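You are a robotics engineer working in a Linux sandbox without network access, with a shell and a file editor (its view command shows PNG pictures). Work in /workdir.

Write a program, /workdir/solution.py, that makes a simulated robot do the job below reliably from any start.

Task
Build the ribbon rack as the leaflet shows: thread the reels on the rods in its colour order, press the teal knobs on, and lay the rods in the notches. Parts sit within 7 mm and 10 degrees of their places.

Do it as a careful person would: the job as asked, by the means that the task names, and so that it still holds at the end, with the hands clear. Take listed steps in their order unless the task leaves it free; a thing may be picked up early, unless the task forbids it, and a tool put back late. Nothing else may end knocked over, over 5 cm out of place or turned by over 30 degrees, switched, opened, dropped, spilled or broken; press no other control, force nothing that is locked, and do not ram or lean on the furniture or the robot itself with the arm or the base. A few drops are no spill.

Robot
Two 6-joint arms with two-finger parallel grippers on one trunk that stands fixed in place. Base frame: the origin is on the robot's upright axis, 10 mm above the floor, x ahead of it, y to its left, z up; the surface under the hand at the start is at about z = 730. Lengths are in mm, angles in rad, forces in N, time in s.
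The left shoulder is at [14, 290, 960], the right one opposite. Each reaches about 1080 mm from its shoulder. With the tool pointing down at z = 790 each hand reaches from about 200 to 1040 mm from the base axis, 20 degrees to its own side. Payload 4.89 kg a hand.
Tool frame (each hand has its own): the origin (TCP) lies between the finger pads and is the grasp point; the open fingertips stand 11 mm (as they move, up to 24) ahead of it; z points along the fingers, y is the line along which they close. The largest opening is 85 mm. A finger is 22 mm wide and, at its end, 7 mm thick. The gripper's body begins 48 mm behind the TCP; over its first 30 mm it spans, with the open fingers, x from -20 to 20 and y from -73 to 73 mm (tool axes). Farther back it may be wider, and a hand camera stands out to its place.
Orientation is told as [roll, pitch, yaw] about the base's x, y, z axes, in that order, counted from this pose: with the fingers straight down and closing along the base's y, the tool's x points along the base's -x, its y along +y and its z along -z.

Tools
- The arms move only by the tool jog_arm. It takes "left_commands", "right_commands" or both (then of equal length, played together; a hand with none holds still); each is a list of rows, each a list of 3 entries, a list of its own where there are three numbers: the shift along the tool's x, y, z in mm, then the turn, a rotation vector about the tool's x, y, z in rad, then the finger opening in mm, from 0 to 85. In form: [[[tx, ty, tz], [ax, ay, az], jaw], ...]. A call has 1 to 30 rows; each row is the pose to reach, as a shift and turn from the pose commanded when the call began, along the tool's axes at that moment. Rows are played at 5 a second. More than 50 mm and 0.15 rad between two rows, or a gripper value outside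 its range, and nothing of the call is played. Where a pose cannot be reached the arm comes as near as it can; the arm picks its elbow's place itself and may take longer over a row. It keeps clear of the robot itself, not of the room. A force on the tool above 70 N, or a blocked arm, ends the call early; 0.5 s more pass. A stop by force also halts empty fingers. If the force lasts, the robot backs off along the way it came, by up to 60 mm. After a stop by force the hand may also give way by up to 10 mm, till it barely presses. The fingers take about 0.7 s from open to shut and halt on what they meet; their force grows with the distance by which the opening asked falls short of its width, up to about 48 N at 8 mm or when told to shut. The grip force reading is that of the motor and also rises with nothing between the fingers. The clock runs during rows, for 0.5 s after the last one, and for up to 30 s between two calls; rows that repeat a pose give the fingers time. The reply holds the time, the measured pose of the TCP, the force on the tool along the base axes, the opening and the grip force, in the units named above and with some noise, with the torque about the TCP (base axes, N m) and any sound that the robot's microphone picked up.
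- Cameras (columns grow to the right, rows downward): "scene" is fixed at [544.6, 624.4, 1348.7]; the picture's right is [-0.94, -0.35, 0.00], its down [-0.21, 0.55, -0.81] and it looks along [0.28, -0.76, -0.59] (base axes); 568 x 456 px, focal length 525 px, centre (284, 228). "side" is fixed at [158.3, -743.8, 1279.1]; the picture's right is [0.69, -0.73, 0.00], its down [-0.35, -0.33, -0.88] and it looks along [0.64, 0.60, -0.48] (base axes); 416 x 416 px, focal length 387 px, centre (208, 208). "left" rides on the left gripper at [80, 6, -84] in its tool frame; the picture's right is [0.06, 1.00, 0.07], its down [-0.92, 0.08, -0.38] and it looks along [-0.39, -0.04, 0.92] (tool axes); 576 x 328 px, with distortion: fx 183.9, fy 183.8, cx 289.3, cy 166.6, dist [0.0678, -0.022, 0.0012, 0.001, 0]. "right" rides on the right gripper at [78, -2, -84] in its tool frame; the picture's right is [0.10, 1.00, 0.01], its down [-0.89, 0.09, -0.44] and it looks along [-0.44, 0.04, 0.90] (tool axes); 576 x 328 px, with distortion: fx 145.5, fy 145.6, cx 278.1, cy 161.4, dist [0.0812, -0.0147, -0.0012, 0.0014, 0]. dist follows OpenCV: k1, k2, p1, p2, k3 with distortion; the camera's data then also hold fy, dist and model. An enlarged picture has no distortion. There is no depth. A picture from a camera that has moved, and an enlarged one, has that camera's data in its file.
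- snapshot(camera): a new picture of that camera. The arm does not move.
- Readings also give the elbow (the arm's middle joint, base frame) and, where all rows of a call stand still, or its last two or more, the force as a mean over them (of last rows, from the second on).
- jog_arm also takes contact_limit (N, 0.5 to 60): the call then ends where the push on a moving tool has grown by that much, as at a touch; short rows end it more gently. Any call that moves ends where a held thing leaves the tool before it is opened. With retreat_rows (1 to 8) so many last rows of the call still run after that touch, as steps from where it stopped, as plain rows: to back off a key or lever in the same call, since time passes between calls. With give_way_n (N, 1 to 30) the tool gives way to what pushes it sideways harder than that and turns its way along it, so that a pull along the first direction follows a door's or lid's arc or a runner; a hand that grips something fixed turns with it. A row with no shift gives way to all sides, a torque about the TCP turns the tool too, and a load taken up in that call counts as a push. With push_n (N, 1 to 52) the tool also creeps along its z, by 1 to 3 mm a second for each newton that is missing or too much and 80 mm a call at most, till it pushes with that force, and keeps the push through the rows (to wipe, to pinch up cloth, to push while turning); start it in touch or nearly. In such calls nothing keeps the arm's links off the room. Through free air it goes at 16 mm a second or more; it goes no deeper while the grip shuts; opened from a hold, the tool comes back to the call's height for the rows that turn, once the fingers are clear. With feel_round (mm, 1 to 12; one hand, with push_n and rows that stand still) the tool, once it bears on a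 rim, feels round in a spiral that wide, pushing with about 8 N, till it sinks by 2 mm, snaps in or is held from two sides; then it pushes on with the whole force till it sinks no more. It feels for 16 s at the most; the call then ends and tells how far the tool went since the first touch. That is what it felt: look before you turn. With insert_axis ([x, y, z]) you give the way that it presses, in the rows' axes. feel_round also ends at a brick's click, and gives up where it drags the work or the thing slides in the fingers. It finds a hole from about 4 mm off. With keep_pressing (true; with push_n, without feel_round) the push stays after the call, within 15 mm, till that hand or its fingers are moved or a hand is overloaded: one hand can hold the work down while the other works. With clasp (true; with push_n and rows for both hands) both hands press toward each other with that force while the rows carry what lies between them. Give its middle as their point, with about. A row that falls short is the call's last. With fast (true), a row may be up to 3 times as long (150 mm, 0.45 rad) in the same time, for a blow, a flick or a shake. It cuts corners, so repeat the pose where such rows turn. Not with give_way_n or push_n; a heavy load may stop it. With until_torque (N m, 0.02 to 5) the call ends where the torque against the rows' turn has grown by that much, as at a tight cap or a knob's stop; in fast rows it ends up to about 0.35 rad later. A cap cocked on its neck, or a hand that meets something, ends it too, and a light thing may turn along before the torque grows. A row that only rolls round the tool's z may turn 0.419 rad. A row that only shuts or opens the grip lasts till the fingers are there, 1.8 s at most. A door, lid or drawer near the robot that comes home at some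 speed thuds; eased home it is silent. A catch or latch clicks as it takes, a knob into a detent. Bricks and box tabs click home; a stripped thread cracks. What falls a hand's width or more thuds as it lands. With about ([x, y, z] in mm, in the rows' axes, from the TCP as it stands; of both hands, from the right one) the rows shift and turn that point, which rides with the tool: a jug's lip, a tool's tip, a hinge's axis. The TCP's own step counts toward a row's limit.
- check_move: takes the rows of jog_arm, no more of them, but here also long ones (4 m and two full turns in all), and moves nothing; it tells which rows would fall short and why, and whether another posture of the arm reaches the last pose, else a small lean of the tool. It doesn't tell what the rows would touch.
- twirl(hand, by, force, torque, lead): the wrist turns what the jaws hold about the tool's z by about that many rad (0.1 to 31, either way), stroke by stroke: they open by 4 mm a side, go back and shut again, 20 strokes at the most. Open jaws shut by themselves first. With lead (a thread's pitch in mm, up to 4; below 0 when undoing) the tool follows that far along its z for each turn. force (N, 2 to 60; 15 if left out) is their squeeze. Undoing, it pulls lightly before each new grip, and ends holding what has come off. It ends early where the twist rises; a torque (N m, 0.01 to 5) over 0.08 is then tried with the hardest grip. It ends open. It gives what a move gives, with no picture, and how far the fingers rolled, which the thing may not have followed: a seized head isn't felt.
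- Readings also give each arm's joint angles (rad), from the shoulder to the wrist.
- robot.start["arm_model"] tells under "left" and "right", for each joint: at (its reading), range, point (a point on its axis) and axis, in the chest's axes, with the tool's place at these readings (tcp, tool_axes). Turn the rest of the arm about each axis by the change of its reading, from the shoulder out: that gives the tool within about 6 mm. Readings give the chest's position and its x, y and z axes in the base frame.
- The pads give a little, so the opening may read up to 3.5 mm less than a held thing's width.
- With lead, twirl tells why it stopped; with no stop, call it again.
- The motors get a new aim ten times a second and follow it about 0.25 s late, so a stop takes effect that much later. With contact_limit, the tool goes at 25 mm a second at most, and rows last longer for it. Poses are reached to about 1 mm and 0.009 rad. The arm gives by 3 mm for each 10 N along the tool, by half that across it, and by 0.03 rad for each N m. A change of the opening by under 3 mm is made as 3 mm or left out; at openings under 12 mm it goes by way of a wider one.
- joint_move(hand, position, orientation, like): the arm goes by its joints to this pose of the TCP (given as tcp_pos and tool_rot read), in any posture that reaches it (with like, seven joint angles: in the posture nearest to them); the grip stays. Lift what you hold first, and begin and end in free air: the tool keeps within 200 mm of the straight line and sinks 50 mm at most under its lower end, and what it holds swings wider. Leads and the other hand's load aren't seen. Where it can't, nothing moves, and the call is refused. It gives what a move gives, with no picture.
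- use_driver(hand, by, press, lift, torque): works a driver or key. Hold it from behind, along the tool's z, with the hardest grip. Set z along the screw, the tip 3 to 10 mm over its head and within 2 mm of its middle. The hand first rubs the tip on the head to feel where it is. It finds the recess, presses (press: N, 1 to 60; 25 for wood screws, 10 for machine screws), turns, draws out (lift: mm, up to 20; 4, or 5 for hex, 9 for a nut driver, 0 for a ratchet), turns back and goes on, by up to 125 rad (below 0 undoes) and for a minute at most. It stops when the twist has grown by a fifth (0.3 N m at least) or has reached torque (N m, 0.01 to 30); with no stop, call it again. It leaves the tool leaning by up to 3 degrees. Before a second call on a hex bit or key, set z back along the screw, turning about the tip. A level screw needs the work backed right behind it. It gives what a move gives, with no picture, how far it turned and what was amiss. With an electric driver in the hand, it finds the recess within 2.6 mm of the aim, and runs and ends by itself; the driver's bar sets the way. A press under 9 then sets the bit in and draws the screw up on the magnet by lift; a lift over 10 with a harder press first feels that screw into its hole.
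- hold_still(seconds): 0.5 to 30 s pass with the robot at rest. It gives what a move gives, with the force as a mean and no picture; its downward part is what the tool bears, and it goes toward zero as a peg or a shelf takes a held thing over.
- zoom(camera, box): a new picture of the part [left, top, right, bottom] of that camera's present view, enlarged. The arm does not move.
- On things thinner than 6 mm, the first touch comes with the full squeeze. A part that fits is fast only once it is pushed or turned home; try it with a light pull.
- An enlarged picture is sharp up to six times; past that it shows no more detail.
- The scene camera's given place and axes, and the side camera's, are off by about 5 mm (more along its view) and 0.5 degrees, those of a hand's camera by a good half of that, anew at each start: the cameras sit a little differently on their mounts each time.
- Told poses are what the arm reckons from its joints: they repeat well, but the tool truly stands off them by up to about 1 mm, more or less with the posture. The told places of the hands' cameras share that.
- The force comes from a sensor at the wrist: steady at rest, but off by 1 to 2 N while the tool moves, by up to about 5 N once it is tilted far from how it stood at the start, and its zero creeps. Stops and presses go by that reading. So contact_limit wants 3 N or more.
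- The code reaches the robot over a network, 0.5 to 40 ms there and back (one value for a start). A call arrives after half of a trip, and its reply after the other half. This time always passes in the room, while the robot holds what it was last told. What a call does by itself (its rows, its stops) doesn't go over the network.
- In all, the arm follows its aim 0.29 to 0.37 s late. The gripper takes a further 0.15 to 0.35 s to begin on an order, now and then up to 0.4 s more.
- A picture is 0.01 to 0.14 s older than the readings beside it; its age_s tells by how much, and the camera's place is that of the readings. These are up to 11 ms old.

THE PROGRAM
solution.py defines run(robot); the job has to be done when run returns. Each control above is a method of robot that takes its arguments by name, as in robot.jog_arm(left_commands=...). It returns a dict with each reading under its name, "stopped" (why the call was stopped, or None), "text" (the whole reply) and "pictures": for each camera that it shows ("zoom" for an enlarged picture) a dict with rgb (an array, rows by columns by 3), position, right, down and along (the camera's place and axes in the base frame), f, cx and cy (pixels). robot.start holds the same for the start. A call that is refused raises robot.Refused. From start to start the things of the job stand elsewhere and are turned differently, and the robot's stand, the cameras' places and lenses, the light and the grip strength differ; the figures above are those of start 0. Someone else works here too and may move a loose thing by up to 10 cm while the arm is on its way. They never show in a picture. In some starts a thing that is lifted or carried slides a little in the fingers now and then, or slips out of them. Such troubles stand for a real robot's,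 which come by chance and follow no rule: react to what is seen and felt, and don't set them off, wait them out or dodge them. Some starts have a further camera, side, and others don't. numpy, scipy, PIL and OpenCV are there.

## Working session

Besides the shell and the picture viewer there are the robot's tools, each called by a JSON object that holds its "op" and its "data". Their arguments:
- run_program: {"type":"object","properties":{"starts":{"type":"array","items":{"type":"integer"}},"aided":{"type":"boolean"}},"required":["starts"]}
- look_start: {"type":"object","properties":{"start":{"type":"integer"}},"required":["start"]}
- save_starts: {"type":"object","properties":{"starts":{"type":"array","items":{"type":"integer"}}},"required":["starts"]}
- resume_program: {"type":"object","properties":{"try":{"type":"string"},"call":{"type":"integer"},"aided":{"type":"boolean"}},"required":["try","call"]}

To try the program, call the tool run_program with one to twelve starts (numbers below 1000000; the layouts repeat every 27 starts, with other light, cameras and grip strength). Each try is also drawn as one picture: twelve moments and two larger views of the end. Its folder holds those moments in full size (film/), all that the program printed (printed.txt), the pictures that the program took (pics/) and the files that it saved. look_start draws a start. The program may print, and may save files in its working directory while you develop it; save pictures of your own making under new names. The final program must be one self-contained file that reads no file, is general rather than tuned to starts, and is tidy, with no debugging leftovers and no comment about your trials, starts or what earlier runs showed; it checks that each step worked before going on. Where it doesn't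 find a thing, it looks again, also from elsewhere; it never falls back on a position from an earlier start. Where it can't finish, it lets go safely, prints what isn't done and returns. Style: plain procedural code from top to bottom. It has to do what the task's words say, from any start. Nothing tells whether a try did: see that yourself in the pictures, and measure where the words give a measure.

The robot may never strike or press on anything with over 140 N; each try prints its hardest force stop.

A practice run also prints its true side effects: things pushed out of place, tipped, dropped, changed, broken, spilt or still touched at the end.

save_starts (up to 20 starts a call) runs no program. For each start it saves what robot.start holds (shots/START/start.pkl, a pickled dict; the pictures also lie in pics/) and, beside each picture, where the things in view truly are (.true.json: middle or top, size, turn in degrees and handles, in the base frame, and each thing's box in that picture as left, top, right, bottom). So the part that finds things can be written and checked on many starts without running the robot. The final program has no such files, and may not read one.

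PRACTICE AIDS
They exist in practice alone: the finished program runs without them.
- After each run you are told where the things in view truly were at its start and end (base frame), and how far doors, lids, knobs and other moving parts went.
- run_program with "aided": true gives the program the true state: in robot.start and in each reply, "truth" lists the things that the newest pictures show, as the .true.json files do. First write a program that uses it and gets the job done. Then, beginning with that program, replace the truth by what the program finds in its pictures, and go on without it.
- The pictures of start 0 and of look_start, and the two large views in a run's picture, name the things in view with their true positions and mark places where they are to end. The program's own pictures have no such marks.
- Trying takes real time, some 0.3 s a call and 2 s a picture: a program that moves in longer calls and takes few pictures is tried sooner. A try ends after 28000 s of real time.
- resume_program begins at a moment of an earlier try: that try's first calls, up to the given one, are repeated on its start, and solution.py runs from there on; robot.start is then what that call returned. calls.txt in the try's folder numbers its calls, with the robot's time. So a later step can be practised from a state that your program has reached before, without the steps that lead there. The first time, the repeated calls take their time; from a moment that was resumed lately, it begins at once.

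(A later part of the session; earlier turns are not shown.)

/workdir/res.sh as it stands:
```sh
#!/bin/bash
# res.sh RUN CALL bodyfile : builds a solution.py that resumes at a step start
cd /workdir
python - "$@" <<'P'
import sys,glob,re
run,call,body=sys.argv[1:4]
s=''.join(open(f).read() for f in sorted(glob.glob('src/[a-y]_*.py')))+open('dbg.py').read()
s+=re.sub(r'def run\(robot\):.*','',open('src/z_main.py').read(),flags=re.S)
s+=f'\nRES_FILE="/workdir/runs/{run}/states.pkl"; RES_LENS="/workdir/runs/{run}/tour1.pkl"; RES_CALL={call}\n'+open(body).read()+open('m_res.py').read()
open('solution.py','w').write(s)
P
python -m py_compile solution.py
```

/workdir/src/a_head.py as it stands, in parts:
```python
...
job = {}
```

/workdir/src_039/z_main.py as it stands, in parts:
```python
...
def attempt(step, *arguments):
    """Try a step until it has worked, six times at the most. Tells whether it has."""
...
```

```bash
cd /workdir && cat src/h_plan.py src/i_hand.py
```

```text
# ---------------------------------------------------------------- choosing grips, places and ways

def lean_of(thing):
    return np.degrees(np.arccos(np.clip(thing["pose"][2, 2], -1, 1)))


def spun(thing, pose):
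    """All poses in which a thing looks the same, the first with its y axis level."""
    if thing["kind"] == "side":
        return [pose]
    first = np.arctan2(pose[2, 1], pose[2, 0]) if abs(pose[2, 2]) < 0.999 else -np.arctan2(pose[1, 0], pose[0, 0])
    return [pose @ frame(axes=turn((first + angle) * Z)) for angle in np.arange(24) * np.pi / 12]


def new_grip(thing, point, width, degrees, beyond, cost, aside=0.0, facing=np.eye(3)):
    """The tool's pose on a thing: leaning so from its axis, with the fingertips so far beyond the gripped point."""
    width *= thing["size"][0]
    axes = facing @ turn(np.radians(degrees) * Y) @ FINGERS_DOWN
    return {"tool": frame(thing["size"] * point, axes) @ frame((aside, 0, beyond - fingertip(width))), "width": width, "cost": cost}


def shallow_grip(thing, point, width, degrees, depth, cost, facing=np.eye(3)):
    """A grip whose lowest finger corner reaches only so far under the gripped point."""
    aside = np.clip(degrees / 3, -7, 7)
    beyond = (depth - (11 - abs(aside)) * np.sin(np.radians(abs(degrees)))) / np.cos(np.radians(degrees))
    return new_grip(thing, point, width, degrees, beyond, cost, aside, facing)


def grips_on(thing):
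    """The ways to hold a thing, the preferred first. Each comes a second time with the fingers only just open."""
    kind = thing["kind"]
    if kind in CARD:
        width = 2 * thing["shape"]["drums"][0][0]
        grips = [shallow_grip(thing, 0 * Z, width, a, 6, abs(a) / 12) for a in (0, 12, -12, 24, -24, 36, -36)]
        grips += [new_grip(thing, 0 * Z, width, a, 9, abs(a) / 8) for a in (50, -50, 65, -65, 82, -82)]
    elif kind == "side":
        grips = [new_grip(thing, (lean * 1.1, y, z), 8, a, 10, abs(y) / 25 + abs(a) / 15 + abs(lean),
                          facing=turn(np.radians(lean) * Y) @ turn(way * np.pi / 2 * Z))
                 for y, z in ((6, 50), (-16, 46), (36, 52), (58, 62), (-57, 42)) for a in (0, 20, -20)
                 for lean in (0, 4, -4) for way in (1, -1)]
        grips += [shallow_grip(thing, (0, y, z), width, a, 2.7, 9, turn(face * np.pi / 2 * Y) @ turn(np.radians(spin + way) * Z))
                  for y, z, width, spin, leans in SIDE_EDGE_GRIPS for a in leans for face in (1, -1) for way in (0, 180)]
    elif kind == "knob":
        grips = [new_grip(thing, 22 * Z, 32, a, max(10 - abs(a) / 12, 5), abs(a) / 12) for a in range(-105, 106, 15)]
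        grips += [shallow_grip(thing, 21 * Z, 32, a, 4.3, 6, turn(np.pi * X)) for a in (0, 18, -18, 35, -35, 48, -48)]
    elif thing["knob"]:
        reel = thing["reels"][0]
        grips = [new_grip(thing, (COLLAR + 3 * REEL) * Z, 2 * reel["shape"]["drums"][0][0], a, 11,
                          abs(abs(a) - 62) / 15 + (a < 0) + 35 * (reel["kind"] == "twine"))
                 for a in (45, -45, 55, -55, 65, -65, 75, -75, 85, -85, 105, -105)]
        grips += [dict(new_grip(thing, KNOB_HEAD * Z, 32, a, 2 + 1.5 / np.cos(np.radians(a)), cost, 7 * np.sign(a)), by_knob=True)
                  for a, cost in ((70, 0), (77, 0), (83, 2), (63, 5), (-70, 2), (-77, 2), (-83, 3), (-60, 3), (-45, 5))
                  if not thing.get("sags")]
    elif thing["reels"]:
        grips = [new_grip(thing, 140 * Z, 10, 0, min(25, 138 - COLLAR - REEL * len(thing["reels"])), 3)]
    else:
        grips = [new_grip(thing, 125 * Z, 10, a, 18, abs(a) / 12) for a in (0, 15, -15, 30, -30)]
        grips += [new_grip(thing, z * Z, 10, a, beyond, 4 + abs(z - 55) / 30 - beyond / 4, -7 * np.sin(np.radians(2 * a)))
                  for z in (55, 75, 100) for a in (40, -40, 52, -52, 64, -64, 76, -76, 94, -94, 115, -115) for beyond in (1, 5)]
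    fitting = []
    for grip, (wider, cost, gap) in itertools.product(grips, ((17, 0, 3), (7, 12, 0))):
        opening = min(grip["width"] + wider, 85)
        centres, radii = arm_balls("left", grip["tool"], opening)
        if (distance_to(dict(thing, pose=np.eye(4)), centres) - radii)[:-10].min() > gap:
            fitting.append(dict(grip, opening=opening, release=min(opening, grip["width"] + 12), cost=grip["cost"] + cost))
    return sorted(fitting, key=lambda grip: grip["cost"])


def backed_off(poses, rise):
    """Tool poses so much higher, after the fingers have first slid off along their pads."""
    raised = poses.copy()
    raised[..., :3, 3] += min(rise, 25) * unit(Z - poses[..., 2:3, 1] * poses[..., :3, 1]) + max(rise - 25, 0) * Z
    return raised


def easiest(hand, poses, opening, skip):
    """The cost of coming straight down to the best of these tool poses, and its index. What has failed costs more."""
    poses = np.array(poses)
    spare = np.minimum(spare_reach(hand, poses), spare_reach(hand, frame(25 * Z) @ poses))
    usable = np.nonzero((spare > 0) & (poses[:, 2, 2] < -0.05) & (np.abs(poses[:, 2, 1]) < 0.6))[0]
    gaps = np.full(len(poses), 40.0)
    for lifts, slides in (([0], []), ([15, 35, 60, 90, 130, 200], [25, 55])):
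        if len(usable):
            raised = np.array([frame(lift * Z) @ poses[usable] for lift in lifts] + [backed_off(poses[usable], s) for s in slides])
            gaps[usable] = np.minimum(gaps[usable], room_for(hand, raised, opening, skip).min(0))
            usable = usable[gaps[usable] > 1]
    if not len(usable):
        return np.inf, None
    poses = poses[usable]
    costs = (40 / np.minimum(gaps[usable], 20) - 2 + 10 / (spare[usable] + 5) + 0.12 * np.abs(roll_of(hand, poses))
             + 1 + poses[:, 2, 2] + 2 * np.abs(poses[:, 2, 1]) + np.maximum(-OUTWARD[hand] * poses[:, 1, 3], 0) / 500)
    for failed in job["tried"]:
        alike = (np.abs(poses[:, :3, 1] @ failed[:3, 1]) > 0.85) & (poses[:, :3, 2] @ failed[:3, 2] > 0.9)
        costs += 6 * (alike & (length((poses - failed)[:, :3, 3]) < 15))
    return costs.min(), usable[costs.argmin()]


def plan_move(thing, goals, skip=(), ignore=(), enough=0.0):
    """The hand and the tool's pose on the thing with which it is best taken to one of the goals, or None."""
    best, starts = {"cost": np.inf}, spun(thing, thing["pose"])
    ends = [pose for goal in goals for pose in spun(thing, goal)]
    if thing["kind"] in CARD and lean_of(thing) > 40:
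        starts += [pose @ frame(axes=turn(np.pi * X)) for pose in starts]
    for grip, hand in itertools.product(grips_on(thing), HANDS):
        if not ends or best["cost"] < max(grip["cost"] + 0.7, enough):
            break
        taking, index = easiest(hand, starts @ grip["tool"], grip["opening"], [thing["name"], *ignore])
        if grip["cost"] + taking < best["cost"]:
            cost = grip["cost"] + taking + easiest(hand, ends @ grip["tool"], grip["release"], [thing["name"], *skip])[0]
            if cost < best["cost"]:
                best = dict(grip, hand=hand, cost=cost, start=starts[index], thing=thing, goals=goals)
    return best if "hand" in best else None


def standing_places(thing, points):
    """The floor under these points, and how good a place each is to stand a thing on and work at it with either hand."""
    points = points * [1, 1, 0] + job["table"] * Z
    on_bench = carry(inverse(job["bench"]), points)
    merit = np.minimum(on_bench[:, 0] + 40, 0) / 50 + np.minimum(job["clutter"].query(points + 40 * Z)[0], 170) / 30
    level = on_bench[:, 0] > -140
    for other in placed_things([thing["name"]]):
        if other["kind"] == "board":
            u, v, _ = own_points(other, points).T
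            inside = -corner_distance(np.abs(u) - 121, np.abs(v + 40.5) - 163.5)
            points[inside > 0, 2] = other["pose"][2, 3]
            level &= (np.abs(inside) > 26) & (np.hypot(u, v) > 50) & (corner_distance(np.abs(u) - 40, np.abs(v - 80) - 14) > 28)
    near, far = np.full(len(points), 75.0), np.full(len(points), 160.0)
    for other in placed_things([thing["name"]]):
        if other["kind"] != "board":
            gaps = cKDTree(outline_of(other)[:, :2]).query(points[:, :2])[0] * (distance_to(other, points + 9 * Z) > 0)
            near = np.minimum(near, gaps)
            far = np.minimum(far, gaps + {"rod": 0, "side": 30, "base": 45, "leaflet": 0}.get(other["kind"], 999))
    spare = np.min([posture(hand, points + 230 * Z, -Z)[2] for hand in HANDS]
                   + [length((points - rest_pose(hand)[:3, 3])[:, :2]) - 190 for hand in HANDS], axis=0)
    merit += near / 12 + far / 22 + np.minimum(spare, 60) / 20 - np.abs(points[:, 1]) / 300
    return points, np.where(level & (near > 30) & (spare > 0), merit, -np.inf)


def free_places(thing, count=3, slack=1.0):
    """The best places to stand a thing on, well apart, each with its merit."""
    points, merit = standing_places(thing, np.array(list(itertools.product(range(440, 860, 8), range(-360, 361, 8), [0.0]))))
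    places, least = [], merit.max() - slack
    while len(places) < count and merit.max() > least:
        places.append((points[merit.argmax()], merit.max()))
        merit = np.where(length(points - places[-1][0]) > 70, merit, -np.inf)
    if not places:
        raise Trouble(f"there is no free place for the {thing['name']}")
    return places


def resting_goals(thing, fallen, *choice):
    """Poses in which the thing rests on a free place, clear of all else."""
    rests = resting_poses(thing, fallen)[:2 if thing["kind"] in ("side", "knob") else 1]
    turns = range(0, 360, 45) if fallen or thing["kind"] == "side" else [0]
    goals = [frame(point, turn(np.radians(angle) * Z)) @ shifted(rest, middle_of(dict(thing, pose=rest)) * [-fallen, -fallen, 0])
             for point, _ in free_places(thing, *choice) for rest in rests for angle in (turns if rest[2, 2] > -0.9 else [0])]
    return [goal for goal in goals if free_space(outline_of(dict(thing, pose=goal)) + 3 * Z, 0, [thing["name"]]).min() > 4]


def plan_room(thing, goals, skip):
    """Where no grip serves: a move that lays the thing so that one does, or else shifts a part that is in the way."""
    upright = resting_goals(thing, False, 6, 6)
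    grip = plan_move(thing, upright)
    if grip:
        return grip
    halts = [pose for pose in resting_goals(thing, True, 6, 6) if lean_of(thing) > 10
             and plan_move(dict(thing, pose=pose), goals + upright, skip, enough=1e3)]
    grip = plan_move(thing, halts)
    loose = [other for other in placed_things([thing["name"]]) if other["kind"] not in ("base", "board", "leaflet")
             and "seat" not in other and grips_on(other)]
    loose.sort(key=lambda other: distance_to(thing, outline_of(other)).min() - np.ptp(outline_of(other)[:, 2]) / 2)
    for count in range(1, 5):
        if not grip and plan_move(thing, goals + upright + halts, skip, [other["name"] for other in loose[:count]]):
            for other in loose[:count][::-1]:
                away = [goal for goal in resting_goals(other, False, 6, 6) if length((goal - other["pose"])[:2, 3]) > 90]
                grip = grip or plan_move(other, away)
    if not grip:
        raise Trouble(f"the {thing['name']} is out of the hands' reach")
    return grip


def within_reach(hand, pose):
    """The pose, drawn in toward the arm's foot if it is too far out."""
    inward = unit((np.array([60, 420 * OUTWARD[hand], 0]) - pose[:3, 3]) * [1, 1, 0])
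    drawn = (shifted(pose, pull * inward) for pull in range(0, 200, 4))
    return next((near for near in drawn if posture(hand, near[:3, 3], near[:3, 2])[2] > 0), pose)


def load_points(hand, poses):
    """Points on the fingertips and on what they hold, for these tool poses."""
    points = np.array(rectangle(-11, 11, -45, 45, 24), float)
    if job["held"].get("hand") == hand:
        points = np.vstack([points, outline_of(dict(job["held"]["thing"], pose=job["held"]["pose"]))[::3]])
    return points @ np.swapaxes(poses[..., :3, :3], -1, -2) + poses[..., None, :3, 3]


def upward(hand, pose, rise):
    return [within_reach(hand, step) for step in straight(pose, shifted(pose, rise * Z), 35)]


def climb(hand, pose, height):
    """The way up from a pose until the fingers, their load and the camera are so high over the table."""
    lowest = min(load_points(hand, pose)[:, 2].min(), (pose @ job["mount"][hand])[2, 3] - 25)
    return upward(hand, pose, max(job["table"] + height - lowest, 0))


def way_to(hand, goal):
    """Up, across and down to a pose, no higher than there is need to. A load stays low if all other parts are placed."""
    ways, low = [], job["held"].get("hand") == hand and len(placed_things()) + 1 == len(job["things"])
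    for height, upright in itertools.product(low * (80, 140) + (195, 245, 300, 350), (False, True)):
        up, down = climb(hand, tool(hand), height), climb(hand, goal, height)[::-1]
        corners = [up[-1], down[0]]
        if upright:
            middle = within_reach(hand, frame((up[-1] + down[0])[:3, 3] / 2, FINGERS_DOWN))[:3, 3]
            corners.insert(1, pose_with_roll(hand, middle, -Z, np.mean(roll_of(hand, np.array(corners)))))
        across = np.array([pose for a, b in zip(corners, corners[1:]) for pose in sweep(hand, a, b)])
        points = load_points(hand, across)
        gaps = (room_for(hand, across, max(job["opening"][hand], 50)), free_space(points, 0) - 10,
                points[..., 2] - job["table"] - 20, 25 + 3 * (spare_reach(hand, across) + 3))
        ways.append((min(map(np.min, gaps)), up + list(across) + down))
        if ways[-1][0] >= 25:
            break
    gap, path = max(ways, key=lambda way: way[0])
    if gap < 3:
        raise Trouble("the arm finds no free way")
    return [pose for a, b in zip([tool(hand)] + path, path + [goal]) for pose in straight(a, b)]


# ---------------------------------------------------------------- handling

def load():
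    """The held thing, where it is now."""
    return dict(job["held"]["thing"], pose=tool(job["held"]["hand"]) @ job["held"]["pose"])


def is_gripping(grip):
    reading, hand = job["reading"], grip["hand"]
    return reading[hand + "_width"] > grip["width"] - 4.8 and reading[hand + "_grasp_force"] > 2


def move(hand, path, **options):
    """Move one hand and see that it keeps its load. Tells whether a touch that was allowed ended the move."""
    stop, held = play({hand: path}, **options), job["held"]
    if stop and "left the tool" in stop:
        play({hand: 4 * [tool(hand)]})
    if held and not is_gripping(held):
        held["thing"]["pose"] = load()["pose"]
        job.update(held={}, doubted=held["thing"])
        raise Trouble(f"the {held['thing']['name']} slipped out of the fingers")
    if stop and not options:
        raise Trouble(stop)
    return bool(stop)


def park(hand):
    if length((tool(hand) - rest_pose(hand))[:3, 3]) > 10:
        move(hand, way_to(hand, rest_pose(hand)))


def travel(hand, goal):
    park(OTHER[hand])
    move(hand, way_to(hand, goal) + [goal])


def adjust(hand, goal, within=0.7):
    """Go gently to a pose nearby, and make up for what the arm falls short."""
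    for _ in range(4):
        if move(hand, straight(tool(hand), goal, 20) + [goal], contact_limit=8):
            raise Trouble("the hand met something on its way")
        if length((tool(hand) - goal)[:2, 3]) < within:
            break


def lower(hand, goal, step=5.0):
    """Go slowly to a pose. Tells whether something was touched on the way."""
    return move(hand, straight(tool(hand), goal, step), contact_limit=5)


def push_down(hand, force):
    move(hand, 4 * [tool(hand)], push_n=force, insert_axis=(-tool(hand)[2, :3]).tolist())


def look_at(hand, thing, in_front=()):
    middle, balls = middle_of(thing), finger_balls(job["reading"][hand + "_width"]) - [0, 0, 0, 1.2]
    fingers = {"shape": {"balls": balls}, "pose": tool(hand), "size": np.ones(3)}
    return among_others(look(hand, middle, length(outline_of(thing) - middle).max() + 12), thing, [fingers, *in_front])


def check_place(hand, thing):
    """See that a thing is about where it is thought to be, and note its place exactly.

    A poor view will do for a thing that has just been seen there from three sides.
    """
    job["doubted"] = thing
    view = look_at(hand, thing, [load()] if job["held"] else [])
    freedoms = dict(shift=4, rise=0.2, tilt=0.05 * (thing["kind"] in CARD), spin=0.05)
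    found = fit(thing, [view], **freedoms)
    if found["match"] < 0.6:
        guesses = [dict(thing, pose=shifted(thing["pose"], 1.4 * np.sqrt(k) * heading(2.4 * k))) for k in range(2, 20)]
        aside = best_fit(guesses, [view], **freedoms)
        note("  aside?", found["match"], aside["match"])  # dbg
        found = aside if aside["match"] > max(found["match"] + 0.15, 0.55) else found
    note("  place", thing["name"], found["match"], (found["pose"] - thing["pose"])[:3, 3])  # dbg
    keep("place", view, thing, found)  # dbg
    if found["match"] > 0.45:
        relocate(thing, fit_core(found, view, [0], shift=1, rise=0.2, spin=0)["pose"])
    elif job["unmoved"] is not thing or found["match"] < 0.25:
        raise Trouble(f"the {thing['name']} is not where it was expected")


def squared(pose):
    """A pose in the tool's frame, as the pads make it if they lie flat on a side's faces."""
    across = pose[:3, 0]
    if abs(across[1]) < 0.9:
        return pose
    return frame(pose[:3, 3] * [1, 0, 1], swing(across, np.sign(across[1]) * Y) @ pose[:3, :3])


def trim_camera(hand):
    """What is held lies midway between the pads. If it is seen aside, correct the camera, but not what it sees far off."""
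    held, far = job["held"], frame(330 * Z)
    trim = far @ frame(axes=turn(-0.6 * (held["pose"] @ held["tool"])[1, 3] / 330 * X)) @ inverse(far)
    job["camera_fix"][hand] = inverse(job["mount"][hand]) @ trim @ job["mount"][hand] @ job["camera_fix"][hand]
    held["pose"] = trim @ held["pose"]


def check_load(hand):
    """See how the held thing sits in the fingers. It may have been pushed a little, or have slid or sagged by its weight."""
    held, thing = job["held"], load()
    if thing["kind"] == "side":
        thing["shape"] = dict(thing["shape"], play=0.3)
    view = look_at(hand, thing)
    found = fit(thing, [view], shift=1, rise=1, tilt=0.1 if thing["kind"] in CARD else 0.02, spin=0.02)
    if found["match"] < 0.72:
        slips = [(x, 0, z) for x in range(-6, 7, 3) for z in range(-4, 9, 3)]
        slips += [-fall * pose[2, :3] * [1, 0, 1] for pose in (tool(hand), held["start"] @ held["tool"]) for fall in range(10, 41, 3)]
        slips = [frame(slip) for slip in slips]
        if held.get("by_knob"):
            pivot = carry(held["pose"], thing["size"] * KNOB_HEAD * Z)
            slips += [frame(pivot, turn(angle * Y)) @ frame(-pivot) for angle in np.arange(-1, 1, 0.04)]
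        guesses = [dict(thing, pose=tool(hand) @ slip @ held["pose"]) for slip in slips]
        slipped = best_fit(guesses, [view], shift=3, rise=3, tilt=0.05)
        note("  slipped?", found["match"], slipped["match"])  # dbg
        found = slipped if slipped["match"] > found["match"] + 0.1 else found
    note("  load", thing["name"], found["match"], (inverse(tool(hand)) @ found["pose"] - held["pose"])[:3, 3], np.degrees(turn_vector((inverse(tool(hand)) @ found["pose"] @ inverse(held["pose"]))[:3, :3])))  # dbg
    keep("load", view, thing, found)  # dbg
    if found["match"] > 0.4:
        held["pose"] = inverse(tool(hand)) @ fit_core(found, view, [0, -1.3, -2.6], shift=1.5, rise=1.5, spin=0)["pose"]
    if found["match"] > 0.65 and not thing.get("reels"):
        trim_camera(hand)
    held["pose"] = squared(held["pose"])


def tool_for(goal, height=0.0):
    """The tool's pose, turned no more than is needed, that holds its load so high over the goal."""
    now = load()
    if now["kind"] != "side":
        goal = frame(goal[:3, 3], swing(now["pose"][:3, 2], goal[:3, 2]) @ now["pose"][:3, :3])
    return shifted(goal, height * Z) @ inverse(job["held"]["pose"])


def best_end(goals, skip):
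    """Of all the poses that the goals allow the held thing, the one that is easiest to reach, or None."""
    held = job["held"]
    ends = [pose for goal in goals for pose in spun(held["thing"], goal)]
    index = easiest(held["hand"], ends @ inverse(held["pose"]), held["release"], skip)[1] if ends else None
    return None if index is None else ends[index]


def carry_over(goals, skip, height):
    """Bring the held thing so high over the best of the goals, and give that one.

    Where the camera looks down on a reel or knob, it stops short so as not to hide the goal.
    """
    hand, end = job["held"]["hand"], best_end(goals, skip)
    if end is None:
        raise Trouble(f"there is no room to put the {load()['name']} in its place")
    pose = end @ inverse(job["held"]["pose"])
    if skip and pose[2, 0] > 0:
        pose = shifted(pose, pose[:3, 2] * [-90, -90, 0])
    travel(hand, upward(hand, pose, height)[-1])
    check_load(hand)
    return end


def insert(hand, start, end, depth, step):
    """Take the held thing down from one pose to another. Where it doesn't get so deep, lift it and try a step aside."""
    for aside in [0 * Z, *step * heading(np.arange(6) * np.pi / 3)]:
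        adjust(hand, tool_for(shifted(start, aside)), step / 3)
        lower(hand, tool_for(shifted(end, aside)), 2.0)
        note("  in", (load()["pose"] - end)[:3, 3], aside, job["reading"][hand + "_wrist_force"])  # dbg
        if (start - load()["pose"])[2, 3] > depth * job["scale"]:
            return
        move(hand, straight(tool(hand), tool_for(shifted(start, aside)), 10))
        check_load(hand)
    raise Trouble(f"the {load()['name']} did not go into its place")


def let_go(hand):
    held = job["held"]
    held["thing"]["pose"] = load()["pose"]
    job.update(held={}, doubted=held["thing"])
    set_opening(hand, held["release"])
    move(hand, straight(tool(hand), backed_off(tool(hand), 25), 10) + upward(hand, backed_off(tool(hand), 25), 70))


def grasp(grip):
    hand, thing = grip["hand"], grip["thing"]
    note("take", thing["name"], hand, grip["cost"], thing["pose"][:3, 3], lean_of(thing), np.degrees(np.arctan2(grip["tool"][0, 2], -grip["tool"][2, 2])))  # dbg
    thing["pose"], job["opening"][hand], job["doubted"] = grip["start"], grip["opening"], thing
    job["tried"].append(thing["pose"] @ grip["tool"])
    travel(hand, upward(hand, backed_off(job["tried"][-1], 25), np.clip(-100 * job["tried"][-1][2, 2], 20, 75))[-1])
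    for height in (25, 0):
        check_place(hand, thing)
        goal = thing["pose"] @ grip["tool"]
        touched = lower(hand, backed_off(goal, height))
        if (touched or not height) and length((tool(hand) - goal)[:3, 3]) > 3:
            raise Trouble(f"the fingers did not get down to the {thing['name']}")
    width = set_opening(hand, 0 if grip["width"] < 18 or grip.get("by_knob") else grip["width"] - 6)
    note("  width", width, grip["width"], job["reading"][hand + "_grasp_force"], (tool(hand) - thing["pose"] @ grip["tool"])[:3, 3])  # dbg
    if width > grip["width"] + 3 or not is_gripping(grip):
        set_opening(hand, grip["opening"])
        raise Trouble(f"the fingers missed the {thing['name']}")
    thing["pose"], job["held"] = None, dict(grip, pose=squared(inverse(grip["tool"])))
    move(hand, straight(tool(hand), shifted(tool(hand), 22 * Z), 8))


def take_up(thing, goals, skip=()):
    """Get the thing into a hand that can bring it to one of the goals, and give that hand."""
    if job["held"] and (job["held"]["thing"] is not thing or best_end(goals, skip) is None):
        set_down()
    for _ in range(5):
        if job["held"]:
            return job["held"]["hand"]
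        grip = plan_move(locate(thing), goals, skip)
        grasp(grip or plan_room(thing, goals, skip))
        if not grip:
            set_down(job["held"]["goals"])
    raise Trouble(f"the {thing['name']} can't be gripped")


def set_down(goals=()):
    """Put the held thing on one of these places, or else on any free one, upright if the grip allows it."""
    hand, thing = job["held"]["hand"], job["held"]["thing"]
    for fallen in (False, True):
        if best_end(goals, ()) is None:
            goals = resting_goals(thing, fallen, 6, 6)
    end = carry_over(goals, (), 50)
    if not lower(hand, tool_for(end, 5)):
        lower(hand, tool_for(end, -10), 1.0)
    note("  down", (load()["pose"] - end)[:3, 3], job["reading"][hand + "_wrist_force"])  # dbg
    let_go(hand)
    thing["pose"] = frame([*thing["pose"][:2, 3], end[2, 3]], end[:3, :3])
    check_place(hand, thing)


# ---------------------------------------------------------------- looking over the table

def tour(with_depth):
    """Wide views of the whole table from both hands, each time from other places, and points on what stands there."""
    views, rows = [], []
    job["tours"] += 1
    aside = 25 * np.sin(2.1 * (job["tours"] - 1))
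    for x, left, right, pitch, yaw in ((540, 410, -160, 0, 0), (540, 160, -410, 0, 0), (790, 160, -410, -0.25, 0),
                                       (790, 410, -160, -0.25, 0), (690, 300, -300, 0, -1.9), (690, 300, -300, -0.45, 0),
                                       (690, 300, -300, 0, 1.9), (600, 170, -170, -1.0, 0)):
        move_both({hand: frame((x - aside, y, 1075), tool_axes(0.3 * OUTWARD[hand] * (abs(y) > 400), pitch, yaw))
                   for hand, y in zip(HANDS, (left, right))})
        views += [look_wide(hand) for hand in HANDS]
        if with_depth and left != -right:
            rows += [(hand, []) for hand in HANDS]
            for step in np.array([0, 20, 30]) * -np.sign(left + right):
                if step:
                    move_both({hand: shifted(tool(hand), step * (tool(hand) @ job["mount"][hand])[:3, 0]) for hand in HANDS})
                for hand, row in rows[-2:]:
                    row.append(enlarge(hand, (-1.2, -0.75), (1.2, 0.6)))
    move_both({hand: rest_pose(hand) for hand in HANDS})
    keep_tour(views, rows)  # dbg
    return views, rows


def move_both(goals):
    stop = play({hand: sweep(hand, tool(hand), goal) + [goal] for hand, goal in goals.items()})
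    if stop:
        raise Trouble(stop)


def survey():
    """Find the kit and whatever else is on the table, and read the leaflet."""
    job.update(things=[], camera_fix={hand: np.eye(4) for hand in HANDS}, scale=0.96, table=732.0)
    move_both({hand: shifted(tool(hand), (1080 - tool(hand)[2, 3]) * Z) for hand in HANDS})
    views, rows = tour(with_depth=True)
    measure_kit(views)
    job["things"] = list_kit()
    take_stock(views)
    for name in ("base", "first board", "second board", "leaflet"):
        if part(name)["pose"] is None:
            raise Trouble(f"the {name} is not in sight")
    find_bench()
    map_clutter(np.vstack([depth_points(hand, row) for hand, row in rows]))
    read_leaflet(views)


def search_table():
    if job["held"]:
        set_down()
    for hand in HANDS:
        park(hand)
        job["opening"][hand] = 85
    take_stock(tour(with_depth=False)[0])


def locate(thing):
    """The thing, searched for first if its place is unknown."""
    if thing["pose"] is None:
        search_table()
    if thing["pose"] is None:
        raise Trouble(f"the {thing['name']} is nowhere to be seen")
    return thing


def vantage(hand, point, roll):
    """A pose from which the hand looks down on a point, as steeply as the arm's reach and the room allow, or None."""
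    outward = unit((point - rest_pose(hand)[:3, 3] + 300 * X) * [1, 1, 0])
    for slope, height in itertools.product(np.arange(0, 1, 0.15), (235, 320)):
        pose = pose_with_roll(hand, point + height * (Z - slope * outward), unit(slope * outward - Z), roll)
        if spare_reach(hand, pose) > 5 and room_for(hand, pose, 85) > 25:
            return pose
    return None


def look_around(thing):
    """Look from three sides at where a thing was last known to be, and take stock there."""
    point = np.append(middle_of(thing)[:2], job["table"])
    hand, views = HANDS[int(point[1] < 0)], []
    for roll in (-2.0, 0.0, 2.0):
        pose = vantage(hand, point, roll)
        if pose is not None:
            travel(hand, pose)
            if not job["held"] and job["opening"][hand] < 85:
                set_opening(hand, 85)
            views.append(without(look_wide(hand), [load()] if job["held"] else []))
    keep_around(views, thing)  # dbg
    take_stock(views, np.add.outer(point[:2], (-170, 170)), thing)
    job["unmoved"] = thing if thing["pose"] is not None and length((middle_of(thing) - point)[:2]) < 3 else None
```

```bash
cd /workdir && cat dbg.py m_res.py; cat src/a_head.py
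```

```text
import pickle, os, time as _time
np.set_printoptions(precision=2, suppress=True, linewidth=200)
RESUME = None
_count = itertools.count()
def note(*a):
    a = [round(float(x), 2) if isinstance(x, (float, np.floating)) else x for x in a]
    with open("log.txt", "a") as f: print("%6.1f" % job.get("reading", {}).get("time", 0), *a, file=f)
def dump(name, what):
    pickle.dump(what, open(name + ".pkl", "wb"))
def _slim(v):
    return dict({k: x for k, x in v.items() if k not in ("tree", "pixels", "angles")}, rgb=cv2.imencode(".png", np.clip(v["rgb"], 0, 255).astype(np.uint8))[1], valid=cv2.imencode(".png", v["valid"].astype(np.uint8))[1])
def _state():
    return {k: v for k, v in job.items() if k not in ("robot", "steps")}
def keep(tag, view, thing, found):
    with open("looks.pkl", "ab") as f: pickle.dump(dict(tag=tag, time=job["reading"]["time"], view=_slim(view), thing=thing, found=found, tool=tool(view["hand"])), f)
def keep_tour(views, rows):
    dump("tour%d" % job["tours"], dict(views=[_slim(v) for v in views], trios=rows, job=_state()))
def keep_around(views, thing):
    dump("around%d" % job["reading"]["time"], dict(views=[_slim(v) for v in views], name=thing["name"], job=_state()))
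def keep_state(step, arguments, count):
    with open("states.pkl", "ab") as f: pickle.dump(dict(_state(), left=len(job["steps"]), lens=None), f)
def heard(r):
    for line in r["text"].split("\n"):
        if "heard" in line or "out of reach" in line: note("  !", line[:170])
class _Counting:
    def __init__(s, robot): s.r = robot; s.Refused = robot.Refused
    def __getattr__(s, n):
        def f(**k):
            job["calls"] = job.get("calls", 0) + 1
            return getattr(s.r, n)(**k)
        return f
def begin_debug(steps):
    job["robot"] = _Counting(job["robot"]); job["steps"] = steps
    return steps


def run(robot):
    _stream = []
    with open(RES_FILE, "rb") as h:
        while True:
            try: _stream.append(pickle.load(h))
            except Exception: break
    state = [s for s in _stream if s.get("calls") == RES_CALL][0]
    job.update(state)
    job.update(robot=_Counting(robot), reading=robot.start, steps=[])
    job["lens"] = {h: robot.snapshot(camera=h)["pictures"][h] for h in HANDS} if not RES_LENS else pickle.load(open(RES_LENS, "rb"))["job"]["lens"]
    RES_BODY()
"""Build the ribbon rack: sides into the base, reels onto the rods, knobs on, rods into the notches."""
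import itertools

import cv2
import numpy as np
from scipy import ndimage
from scipy.optimize import least_squares, linear_sum_assignment
from scipy.spatial import cKDTree
from scipy.spatial.transform import Rotation

HANDS = ("left", "right")
OTHER = {"left": "right", "right": "left"}
OUTWARD = {"left": 1, "right": -1}
X, Y, Z = np.eye(3)
FINGERS_DOWN = np.diag([-1.0, 1.0, -1.0])


def rectangle(x0, x1, y0, y1, z):
    return [(x0, y0, z), (x1, y0, z), (x1, y1, z), (x0, y1, z)]


def reel_shape(radius):
    return {"drums": [(radius, -8.8, 8.8)], "pitch": 3, "finish": "any",
            "circles": [(r, z) for r in (5.9, 9.45, radius - 3.05, radius) for z in (-8.8, 8.8)],
            "spots": [((radius / 2 + 3.2) * np.cos(k), (radius / 2 + 3.2) * np.sin(k), 8.8) for k in range(25)]}


# The kit's proportions in mm. Its actual size is measured as one factor, job["scale"].
SIDE_OUTLINE = [(-70, 0), (-70, 50.3), (-64, 56.3), (-47, 56.3), (-44, 53.3), (-44, 32.8), (-28, 32.8), (-28, 53.3),
                (-25, 56.3), (-8, 56.3), (13, 91.3), (25, 91.3), (28, 88.3), (28, 67.8), (44, 67.8), (44, 88.3),
                (47, 91.3), (64, 91.3), (70, 85.3), (70, 0), (40, 0), (40, -14), (-40, -14), (-40, 0)]
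SHAPES = {
    "ribbon": reel_shape(25),
    "twine": reel_shape(20),
    "rod": {"drums": [(16, 0, 12), (7.1, 12, 25.3), (12, 25.3, 28.3), (4.9, 28.3, 147.5)], "pitch": 2.5,
            "circles": [(15.7, 0.5), (15.7, 12), (12, 25.3), (12, 28.3), (3.2, 150)],
            "finish": "wood", "spots": [(0, 0, z) for z in range(5, 145, 10)]},
    "knob": {"drums": [(12, 0, 3), (7.5, 3, 16), (16, 16.3, 27.7)], "pitch": 2,
             "circles": [(5.2, 0), (12, 0), (12, 3), (15.7, 16.3), (15.7, 27.7)],
             "finish": "teal", "spots": rectangle(-7, 7, -7, 7, 22)},
    "side": {"plates": [(SIDE_OUTLINE, 4)], "pitch": 4,
             "loops": [[(x, y, z) for y, z in SIDE_OUTLINE] for x in (-4, 4)] + [[(-4, y, z), (4, y, z)] for y, z in SIDE_OUTLINE],
             "body": "wood", "finish": "any", "spots": [(0, 0, 45)]},
    "base": {"blocks": [((-85, -75, -18), (85, 75, 0))], "pitch": 4,
             "loops": [rectangle(-85, 85, -75, 75, 0), rectangle(-40, 40, -75, -57.6, 0),
                       rectangle(60.6, 69.4, -40.5, 40.5, 0), rectangle(-69.4, -60.6, -40.5, 40.5, 0)],
             "body": "wood", "finish": "pink", "spots": [(x, y, 0) for x in range(-35, 36, 10) for y in (-71, -61)]},
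    "board": {"blocks": [((-121, -204, -8), (121, 123, 0)), ((-40, 66, 0), (40, 94, 10.5))], "drums": [(23, 0, 7.5)],
              "circles": [(17.5, 7.5), (23, 7.5)], "loops": [rectangle(-121, 121, -204, 123, 0)], "pitch": 5,
              "finish": "wood", "spots": rectangle(-100, 100, -180, 100, 0) + rectangle(-50, 50, -100, 30, 0)},
    "leaflet": {"blocks": [((-200, -10, -150), (200, 292, 0))], "pitch": 4,
                "loops": [rectangle(-200, 200, 0, 289, 0), rectangle(71.3, 183, 10.8, 108.8, 0),
                          rectangle(90.5, 163.7, 67.6, 99, 0), rectangle(90.5, 163.7, 23.5, 49, 0)],
                "finish": "print", "spots": rectangle(80, 175, 55, 62, 0)},
}
COLLAR, REEL, KNOB_SEAT, ROD_TIP, KNOB_HEAD = 28.2, 18.0, 138.5, 150.0, 160.5
# Where a side can be taken by its edges: y, z, width, the heading of the fingers and their leans in degrees.
SIDE_EDGE_GRIPS = [(-22, 21.15, 70.3, 90, (0, 20, -20)), (-56, 28.15, 56.3, 90, (0, 20, -20)),
                   (-57, 47, 26, 0, (45, -45, 33, -33, 15, -15, 0)), (57, 82, 26, 0, (45, -45, 33, -33, 15, -15, 0))]
SLOTS = [(-65, 0, 0), (65, 0, 0)]
NOTCHES = {"ribbon": (-83.3, 36, 75.1), "twine": (-83.3, -36, 40.1)}
# Where the leaflet draws each rod: the middle of the first reel, the step to the next and half a reel's height.
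LEAFLET_ROWS = {"ribbon": [((96.6, 83.3, 0), (12.2, 0, 0), 11.5), ((-23, 99, 0), (9.9, -1.55, 0), 9)],
                "twine": [((96.6, 36.3, 0), (12.2, 0, 0), 9), ((-34.8, 64, 0), (9.9, -1.55, 0), 7.5),
                          ((-156.6, 67.7, 0), (8.4, -1.3, 0), 3.7)]}
WALL_DISTANCE, ROBOT_HALF_WIDTH = 680, 560
WHOLE_TABLE = np.array([(370, 1150), (-680, 680)])
CARD = {"ribbon": (225, 225, 220), "twine": (215, 179, 134)}
COLOURS = {"red": (224, 81, 92), "pink": (230, 163, 187), "yellow": (230, 207, 84),
           "green": (127, 200, 162), "blue": (114, 167, 216), "purple": (170, 139, 210)}
Trouble = RuntimeError
job = {}
```

```bash
cd /workdir && cat > b5.py <<'E'
def RES_BODY():
    global set_opening
    job["heard"] = set()
    plain = set_opening
    def weak(hand, opening):
        return plain(hand, 32 * job["scale"] - 5 if opening == 0 else opening)
    set_opening = weak
    print(attempt(lay_rod, "ribbon"), attempt(lay_rod, "twine"), attempt(withdraw))
E
./res.sh 041_start51 487 b5.py; grep -n "STEP" runs/041_start51/log.txt | tail -12; cat runs/042*/log.txt | cut -c1-160; cat src/f_move.py
```

```text
187: 626.5 STEP press_knob ('ribbon',) 0 call 412
205: 672.7 STEP press_knob ('twine',) 0 call 443
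210: 678.9 STEP press_knob ('twine',) 1 call 446
227: 736.7 STEP lay_rod ('ribbon',) 0 call 487
243: 768.6 STEP lay_rod ('twine',) 0 call 503
257: 793.2 STEP lay_rod ('twine',) 1 call 514
267: 833.2 STEP lay_rod ('twine',) 2 call 540
281: 906.5 STEP lay_rod ('twine',) 3 call 570
291: 938.4 STEP lay_rod ('twine',) 4 call 594
304:1009.8 STEP lay_rod ('twine',) 5 call 623
312:1038.6 STEP withdraw () 0 call 644
320:1055.0 STEP withdraw () 1 call 651
 736.7 STEP lay_rod ('ribbon',) 0 call 487
 736.7 take ribbon rod right 1.74 [608.42 111.95 756.  ] 0.0 -65.0
 742.0   place ribbon rod 0.9 [-0.83 -1.34 -0.04]
 742.0   core 0.36 [-0.01  0.23 -0.02]
 744.5   place ribbon rod 0.86 [-0.21 -0.18 -0.07]
 744.5   core 0.45 [ 0.14  0.14 -0.05]
 747.8   width 46.8 47.69 18.1 [-0.01 -0.71 -0.2 ]
 755.3   slipped? 0.6 0.83
 755.3   load ribbon rod 0.83 [-3.28  0.37  5.38] [-0.11  0.   -0.28]
 755.3   core 0.67 [-0.1  -0.14  0.66]
 755.3   place base 0.69 [-2.9  -1.2   0.01]
 761.6   stop stopped in row 11 (right hand): the force on the tool changed by as much as was asked; the
 761.6   in [-0.4  -0.31 23.14] [0. 0. 0.] [0.6, 1.5, 1.2]
 762.7   load ribbon rod 0.83 [ 0.13 -0.07  0.7 ] [0.08 0.29 0.16]
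 762.7   core 0.64 [ 0.12 -0.33  0.99]
 766.6   stop stopped in row 11 (right hand): the force on the tool changed by as much as was asked; the
 766.6   in [ 2.38 -0.05 23.41] [2.4 0.  0. ] [0.3, 1.0, 1.1]
 767.7   load ribbon rod 0.82 [ 0.37 -0.    0.66] [-0.01  0.1  -0.04]
 767.7   core 0.64 [ 0.07 -0.26  0.65]
 773.5   in [1.25 2.23 2.02] [1.2  2.08 0.  ] [1.4, 2.0, 2.9]
 776.6   place base 0.65 [ 0.93 -0.34  0.01]
 776.6   place ribbon rod 0.7 [ 0.18  1.74 -0.01]
 776.6   core 0.59 [-0.03  0.51  0.04]
 776.6 STEP lay_rod ('twine',) 0 call 511
 776.6 take twine rod right 12.68 [491.25 -56.2  746.74] 0.0 -70.0
 782.6   place twine rod 0.9 [-2.45 -1.22  0.01]
 782.6   core 0.46 [-0.47  0.1   0.01]
 784.8   place twine rod 0.94 [0.1  0.03 0.01]
 784.8   core 0.49 [-0.51 -0.04  0.02]
 788.8   width 30.1 30.52 32.2 [-0.51  0.04 -0.11]
 795.5   load twine rod 0.83 [-0.27 -0.16  0.71] [0.05 0.21 0.13]
 795.5   core 0.5 [-0.35  1.16 -0.14]
 797.7   load twine rod 0.88 [ 0.08 -0.33  0.61] [0.02 0.12 0.05]
 797.7   core 0.52 [-0.07 -0.32  0.53]
 797.7   aside? 0.41 0.79
 797.7   place base 0.79 [-0.2  3.5  0. ]
 805.4   in [-1.13 -0.28  2.48] [0. 0. 0.] [0.1, 0.8, 5.2]
 808.9   place base 0.85 [ 0.02 -0.09 -0.01]
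 808.9   place twine rod 0.88 [ 0.24 -0.77 -0.03]
 808.9   core 0.75 [ 0.05 -0.1  -0.04]
 808.9 STEP withdraw () 0 call 529


# ---------------------------------------------------------------- moving and looking

def play(paths, **options):
    """Take the hands through lists of poses. Gives the reason if that was cut short."""
    count = max(len(path) for path in paths.values())
    for first in range(0, count, 30):
        rows = {}
        for hand, path in paths.items():
            steps = [inverse(tool(hand)) @ path[min(k, len(path) - 1)] for k in range(first, min(first + 30, count))]
            rows[hand + "_commands"] = [[step[:3, 3].tolist(), turn_vector(step[:3, :3]).tolist(), float(job["opening"][hand])]
                                        for step in steps]
        job["reading"] = job["robot"].jog_arm(**rows, **options)
        sounds = {sound for sound in ("snap", "pop") if sound in job["reading"]["text"]}
        job["heard"] |= sounds
        heard(job["reading"])  # dbg
        if "pop" in sounds:
            raise Trouble("a knob has come off")
        if job["reading"]["stopped"]:
            note("  stop", job["reading"]["stopped"][:90])  # dbg
            return job["reading"]["stopped"]
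    return None


def straight(start, end, step=45.0):
    shift, twist = end[:3, 3] - start[:3, 3], turn_vector(end[:3, :3] @ start[:3, :3].T)
    count = int(max(length(shift) / step, length(twist) / 0.14)) + 1
    return [frame(start[:3, 3] + k * shift, turn(k * twist) @ start[:3, :3]) for k in np.arange(1, count + 1) / count]


def sweep(hand, start, end):
    """A straight way on which the wrist stays within its range, passing near upright if the tool's lean changes much."""
    rolls = roll_of(hand, start), roll_of(hand, end)
    count = len(straight(start, end))
    while True:
        path = [pose_with_roll(hand, (1 - k) * start[:3, 3] + k * end[:3, 3], unit((1 - k) * start[:3, 2] + k * end[:3, 2]),
                               (1 - k) * rolls[0] + k * rolls[1]) for k in np.arange(count + 1) / count]
        if count > 120 or all(len(straight(a, b)) == 1 for a, b in zip(path, path[1:])):
            return [pose for a, b in zip(path, path[1:]) for pose in straight(a, b)]
        count += 2


def set_opening(hand, opening):
    job["opening"][hand] = opening
    play({hand: [tool(hand)]})
    return job["reading"][hand + "_width"]


def enlarge(hand, low, high):
    """An enlarged picture between two directions, given as tangents from the camera's axis."""
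    lens = job["lens"][hand]
    size = np.array(lens["rgb"].shape[1::-1])
    corners = np.array([low, high], float)
    spread = np.minimum((corners ** 2).sum(1, keepdims=True), 2.5)
    corners = corners * (1 + lens["dist"][0] * spread + lens["dist"][1] * spread ** 2) * lens["f"] + [lens["cx"], lens["cy"]]
    first = np.clip(corners[0], 0, size - 40)
    box = np.concatenate([first, np.clip(corners[1], first + 40, size)])
    return job["robot"].zoom(camera=hand, box=box.round().astype(int).tolist())["pictures"]["zoom"]


def without_fingers(view):
    camera = inverse(camera_of(view)) @ tool(view["hand"])
    valid = view["valid"].astype(np.uint8)
    for *centre, radius in finger_balls(job["reading"][view["hand"] + "_width"]):
        local = carry(camera, centre)
        if local[2] > 25:
            u, v = local[:2] / local[2] * view["f"] + view["centre"]
            cv2.circle(valid, (int(u), int(v)), int(1.15 * radius / local[2] * view["f"]), 0, -1)
    return dict(view, valid=valid > 0)


def look(hand, point, radius):
    local = carry(inverse(tool(hand) @ job["mount"][hand]), point)
    depth = max(local[2], 30)
    half = radius / depth * np.sqrt(1 + (local[:2] / depth) ** 2)
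    return make_view(hand, enlarge(hand, local[:2] / depth - half, local[:2] / depth + half))


def look_wide(hand):
    return without_fingers(stitch(hand, [enlarge(hand, (left, top), (right, bottom))
                                         for left, right in ((-1.05, 0.02), (-0.02, 1.05))
                                         for top, bottom in ((-0.9, -0.28), (-0.32, 0.3))]))
```

{"op": "resume_program", "data": {"try": "041_start51", "call": 487, "aided": true}}

```text
start 51: the program ran to its end; ended at 913 s after 79 calls; force stops 0; side effects: none; picture: runs/043_start51/film.png
truly, at the start (base frame, mm): ribbon rack base middle [653.0, -89.0, 757.0], turned -81.0 degrees; rack side middle [747.0, 181.0, 806.0], turned 85.0 degrees; reel rod middle [775.0, 132.0, 827.0], turned 142.0 degrees; pink twine reel middle [678.0, 129.0, 764.0], turned 42.0 degrees; yellow twine reel middle [483.0, -490.0, 760.0], turned 76.0 degrees; green twine reel middle [684.0, 245.0, 764.0], turned 98.0 degrees; blue twine reel middle [485.0, -251.0, 764.0], turned 42.0 degrees; purple twine reel middle [589.0, 45.0, 757.0], turned -58.0 degrees; red twine reel middle [628.0, -272.0, 764.0], turned -94.0 degrees; rack side middle [724.0, -407.0, 806.0], turned 77.0 degrees; reel rod middle [580.0, -354.0, 827.0], turned -162.0 degrees; blue ribbon reel middle [749.0, -218.0, 757.0], turned -142.0 degrees; red ribbon reel middle [683.0, 317.0, 762.0], turned 126.0 degrees; yellow ribbon reel middle [776.0, -391.0, 763.0], turned 87.0 degrees; purple ribbon reel middle [457.0, 187.0, 761.0], turned 151.0 degrees; pink ribbon reel middle [596.0, 185.0, 764.0], turned 90.0 degrees
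truly, at the end (base frame, mm): ribbon rack base middle [654.0, -90.0, 757.0], turned -81.0 degrees; rack side middle [643.0, -29.0, 801.0], turned 10.0 degrees; reel rod middle [618.0, -88.0, 803.0], turned 9.0 degrees; pink twine reel middle [612.0, -53.0, 802.0], turned 3.0 degrees; yellow twine reel middle [615.0, -71.0, 802.0], turned -171.0 degrees; green twine reel middle [618.0, -88.0, 802.0], turned 9.0 degrees; blue twine reel middle [621.0, -107.0, 802.0], turned 9.0 degrees; purple twine reel middle [624.0, -124.0, 802.0], turned 9.0 degrees; red twine reel middle [626.0, -141.0, 802.0], turned -171.0 degrees; rack side middle [663.0, -152.0, 801.0], turned 9.0 degrees; reel rod middle [686.0, -78.0, 836.0], turned 9.0 degrees; blue ribbon reel middle [681.0, -43.0, 835.0], turned 9.0 degrees; red ribbon reel middle [683.0, -59.0, 835.0], turned 9.0 degrees; yellow ribbon reel middle [686.0, -77.0, 835.0], turned -170.0 degrees; purple ribbon reel middle [689.0, -96.0, 835.0], turned -170.0 degrees; pink ribbon reel middle [692.0, -114.0, 835.0], turned 9.0 degrees
Trouble: the twine rod is not where it was expected
True True True
```

```bash
cd /workdir; cat runs/043*/log.txt | cut -c1-170
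```

```text
 736.7 STEP lay_rod ('ribbon',) 0 call 487
 736.7 take ribbon rod right 1.74 [608.42 111.95 756.  ] 0.0 -65.0
 742.0   place ribbon rod 0.88 [-0.85 -1.37 -0.04]
 742.0   core 0.34 [-0.12  0.18 -0.02]
 744.6   place ribbon rod 0.87 [-0.22  0.15 -0.07]
 744.6   core 0.45 [ 0.16  0.17 -0.05]
 747.8   width 46.8 47.69 18.5 [ 0.4  -0.01  0.88]
 755.3   slipped? 0.57 0.82
 755.3   load ribbon rod 0.82 [-3.37  0.    6.13] [0.05 1.2  0.05]
 755.3   core 0.68 [-0.03  0.57 -1.11]
 755.3   place base 0.68 [-3.05 -1.35  0.01]
 762.8   stop stopped in row 17 (right hand): the force on the tool changed by as much as was asked; the
 762.8   in [ 0.06  0.11 11.33] [0. 0. 0.] [0.9, 1.1, 1.0]
 764.1   load ribbon rod 0.79 [ 0.44 -0.45 -1.03] [ 0.21 -0.47  0.42]
 764.1   core 0.7 [-0.18  0.11 -0.53]
 769.3   stop stopped in row 12 (right hand): the force on the tool changed by as much as was asked; the
 769.3   in [ 2.22  0.39 20.95] [2.4 0.  0. ] [0.6, 1.2, 0.2]
 770.3   load ribbon rod 0.73 [-0.57 -0.29 -0.81] [-0.02 -0.51 -0.07]
 770.3   core 0.66 [-0.03  0.09  0.03]
 776.1   in [ 1.75  2.16 -0.04] [1.2  2.08 0.  ] [0.7, 1.6, -0.2]
 779.2   place base 0.72 [ 0.14 -0.27  0.01]
 779.2   place ribbon rod 0.71 [ 0.64  0.93 -0.02]
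 779.2   core 0.54 [-0.24  0.49  0.03]
 779.2 STEP lay_rod ('twine',) 0 call 512
 779.2 take twine rod right 12.68 [491.25 -56.2  746.74] 0.0 -70.0
 785.1   place twine rod 0.9 [-2.64 -1.15  0.01]
 785.1   core 0.49 [-0.33  0.08  0.01]
 787.5   place twine rod 0.91 [0.47 0.04 0.01]
 787.5   core 0.48 [-0.34 -0.01  0.01]
 790.9   width 30.1 30.52 18.1 [ 0.21  0.35 -0.1 ]
 797.6   slipped? 0.36 0.49
 797.6   load twine rod 0.49 [10.05  0.41 23.29] [-0.04 10.22  0.04]
 797.6   core 0.29 [ 0.03 -0.14  0.13]
 805.2   slipped? 0.31 0.52
 805.2   load twine rod 0.52 [-17.57  -0.43 -59.64] [ -0.1  -22.71   0.26]
 805.2   core 0.28 [-0.5  -0.11 -1.31]
 814.4   down [ -1.46   0.47 -10.  ] [1.2, -1.3, -0.4]
 817.5   aside? 0.13 0.24
 817.5   place twine rod 0.13 [-0.21 -1.74 -0.  ]
 817.5 TROUBLE the twine rod is not where it was expected
 817.5 STEP lay_rod ('twine',) 1 call 528
 841.3 stock [('twine rod', (0.91, [377.0, 38.0, 767.0], 90))]
 841.3 take twine rod right 39.75 [377.47  38.44 766.98] 89.76 -75.0
 883.5   place twine rod 0.85 [ 0.05 -1.32 -0.08]
 883.5   core 0.71 [-0.35 -0.05 -0.05]
 887.4   place twine rod 0.88 [-0.68  0.76 -0.04]
 887.4   core 0.74 [-0.08 -0.01 -0.03]
 891.1   width 36.7 38.15 18.1 [ 0.69 -0.3   0.19]
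 896.6   slipped? 0.7 0.88
 896.6   load twine rod 0.88 [-1.09  0.82  2.84] [-0.06 -1.95 -0.16]
 896.6   core 0.8 [ 0.16  0.22 -0.36]
 896.6   place base 0.91 [-1.08 -0.2  -0.01]
 904.9   in [-0.06 -0.22 -0.22] [0. 0. 0.] [0.5, 2.7, 0.0]
 908.0   place base 0.83 [ 0.08 -0.37 -0.01]
 908.0   place twine rod 0.75 [-0.54 -1.06 -0.05]
 908.0   core 0.67 [-0.14  0.01 -0.05]
 908.0 STEP withdraw () 0 call 565
```

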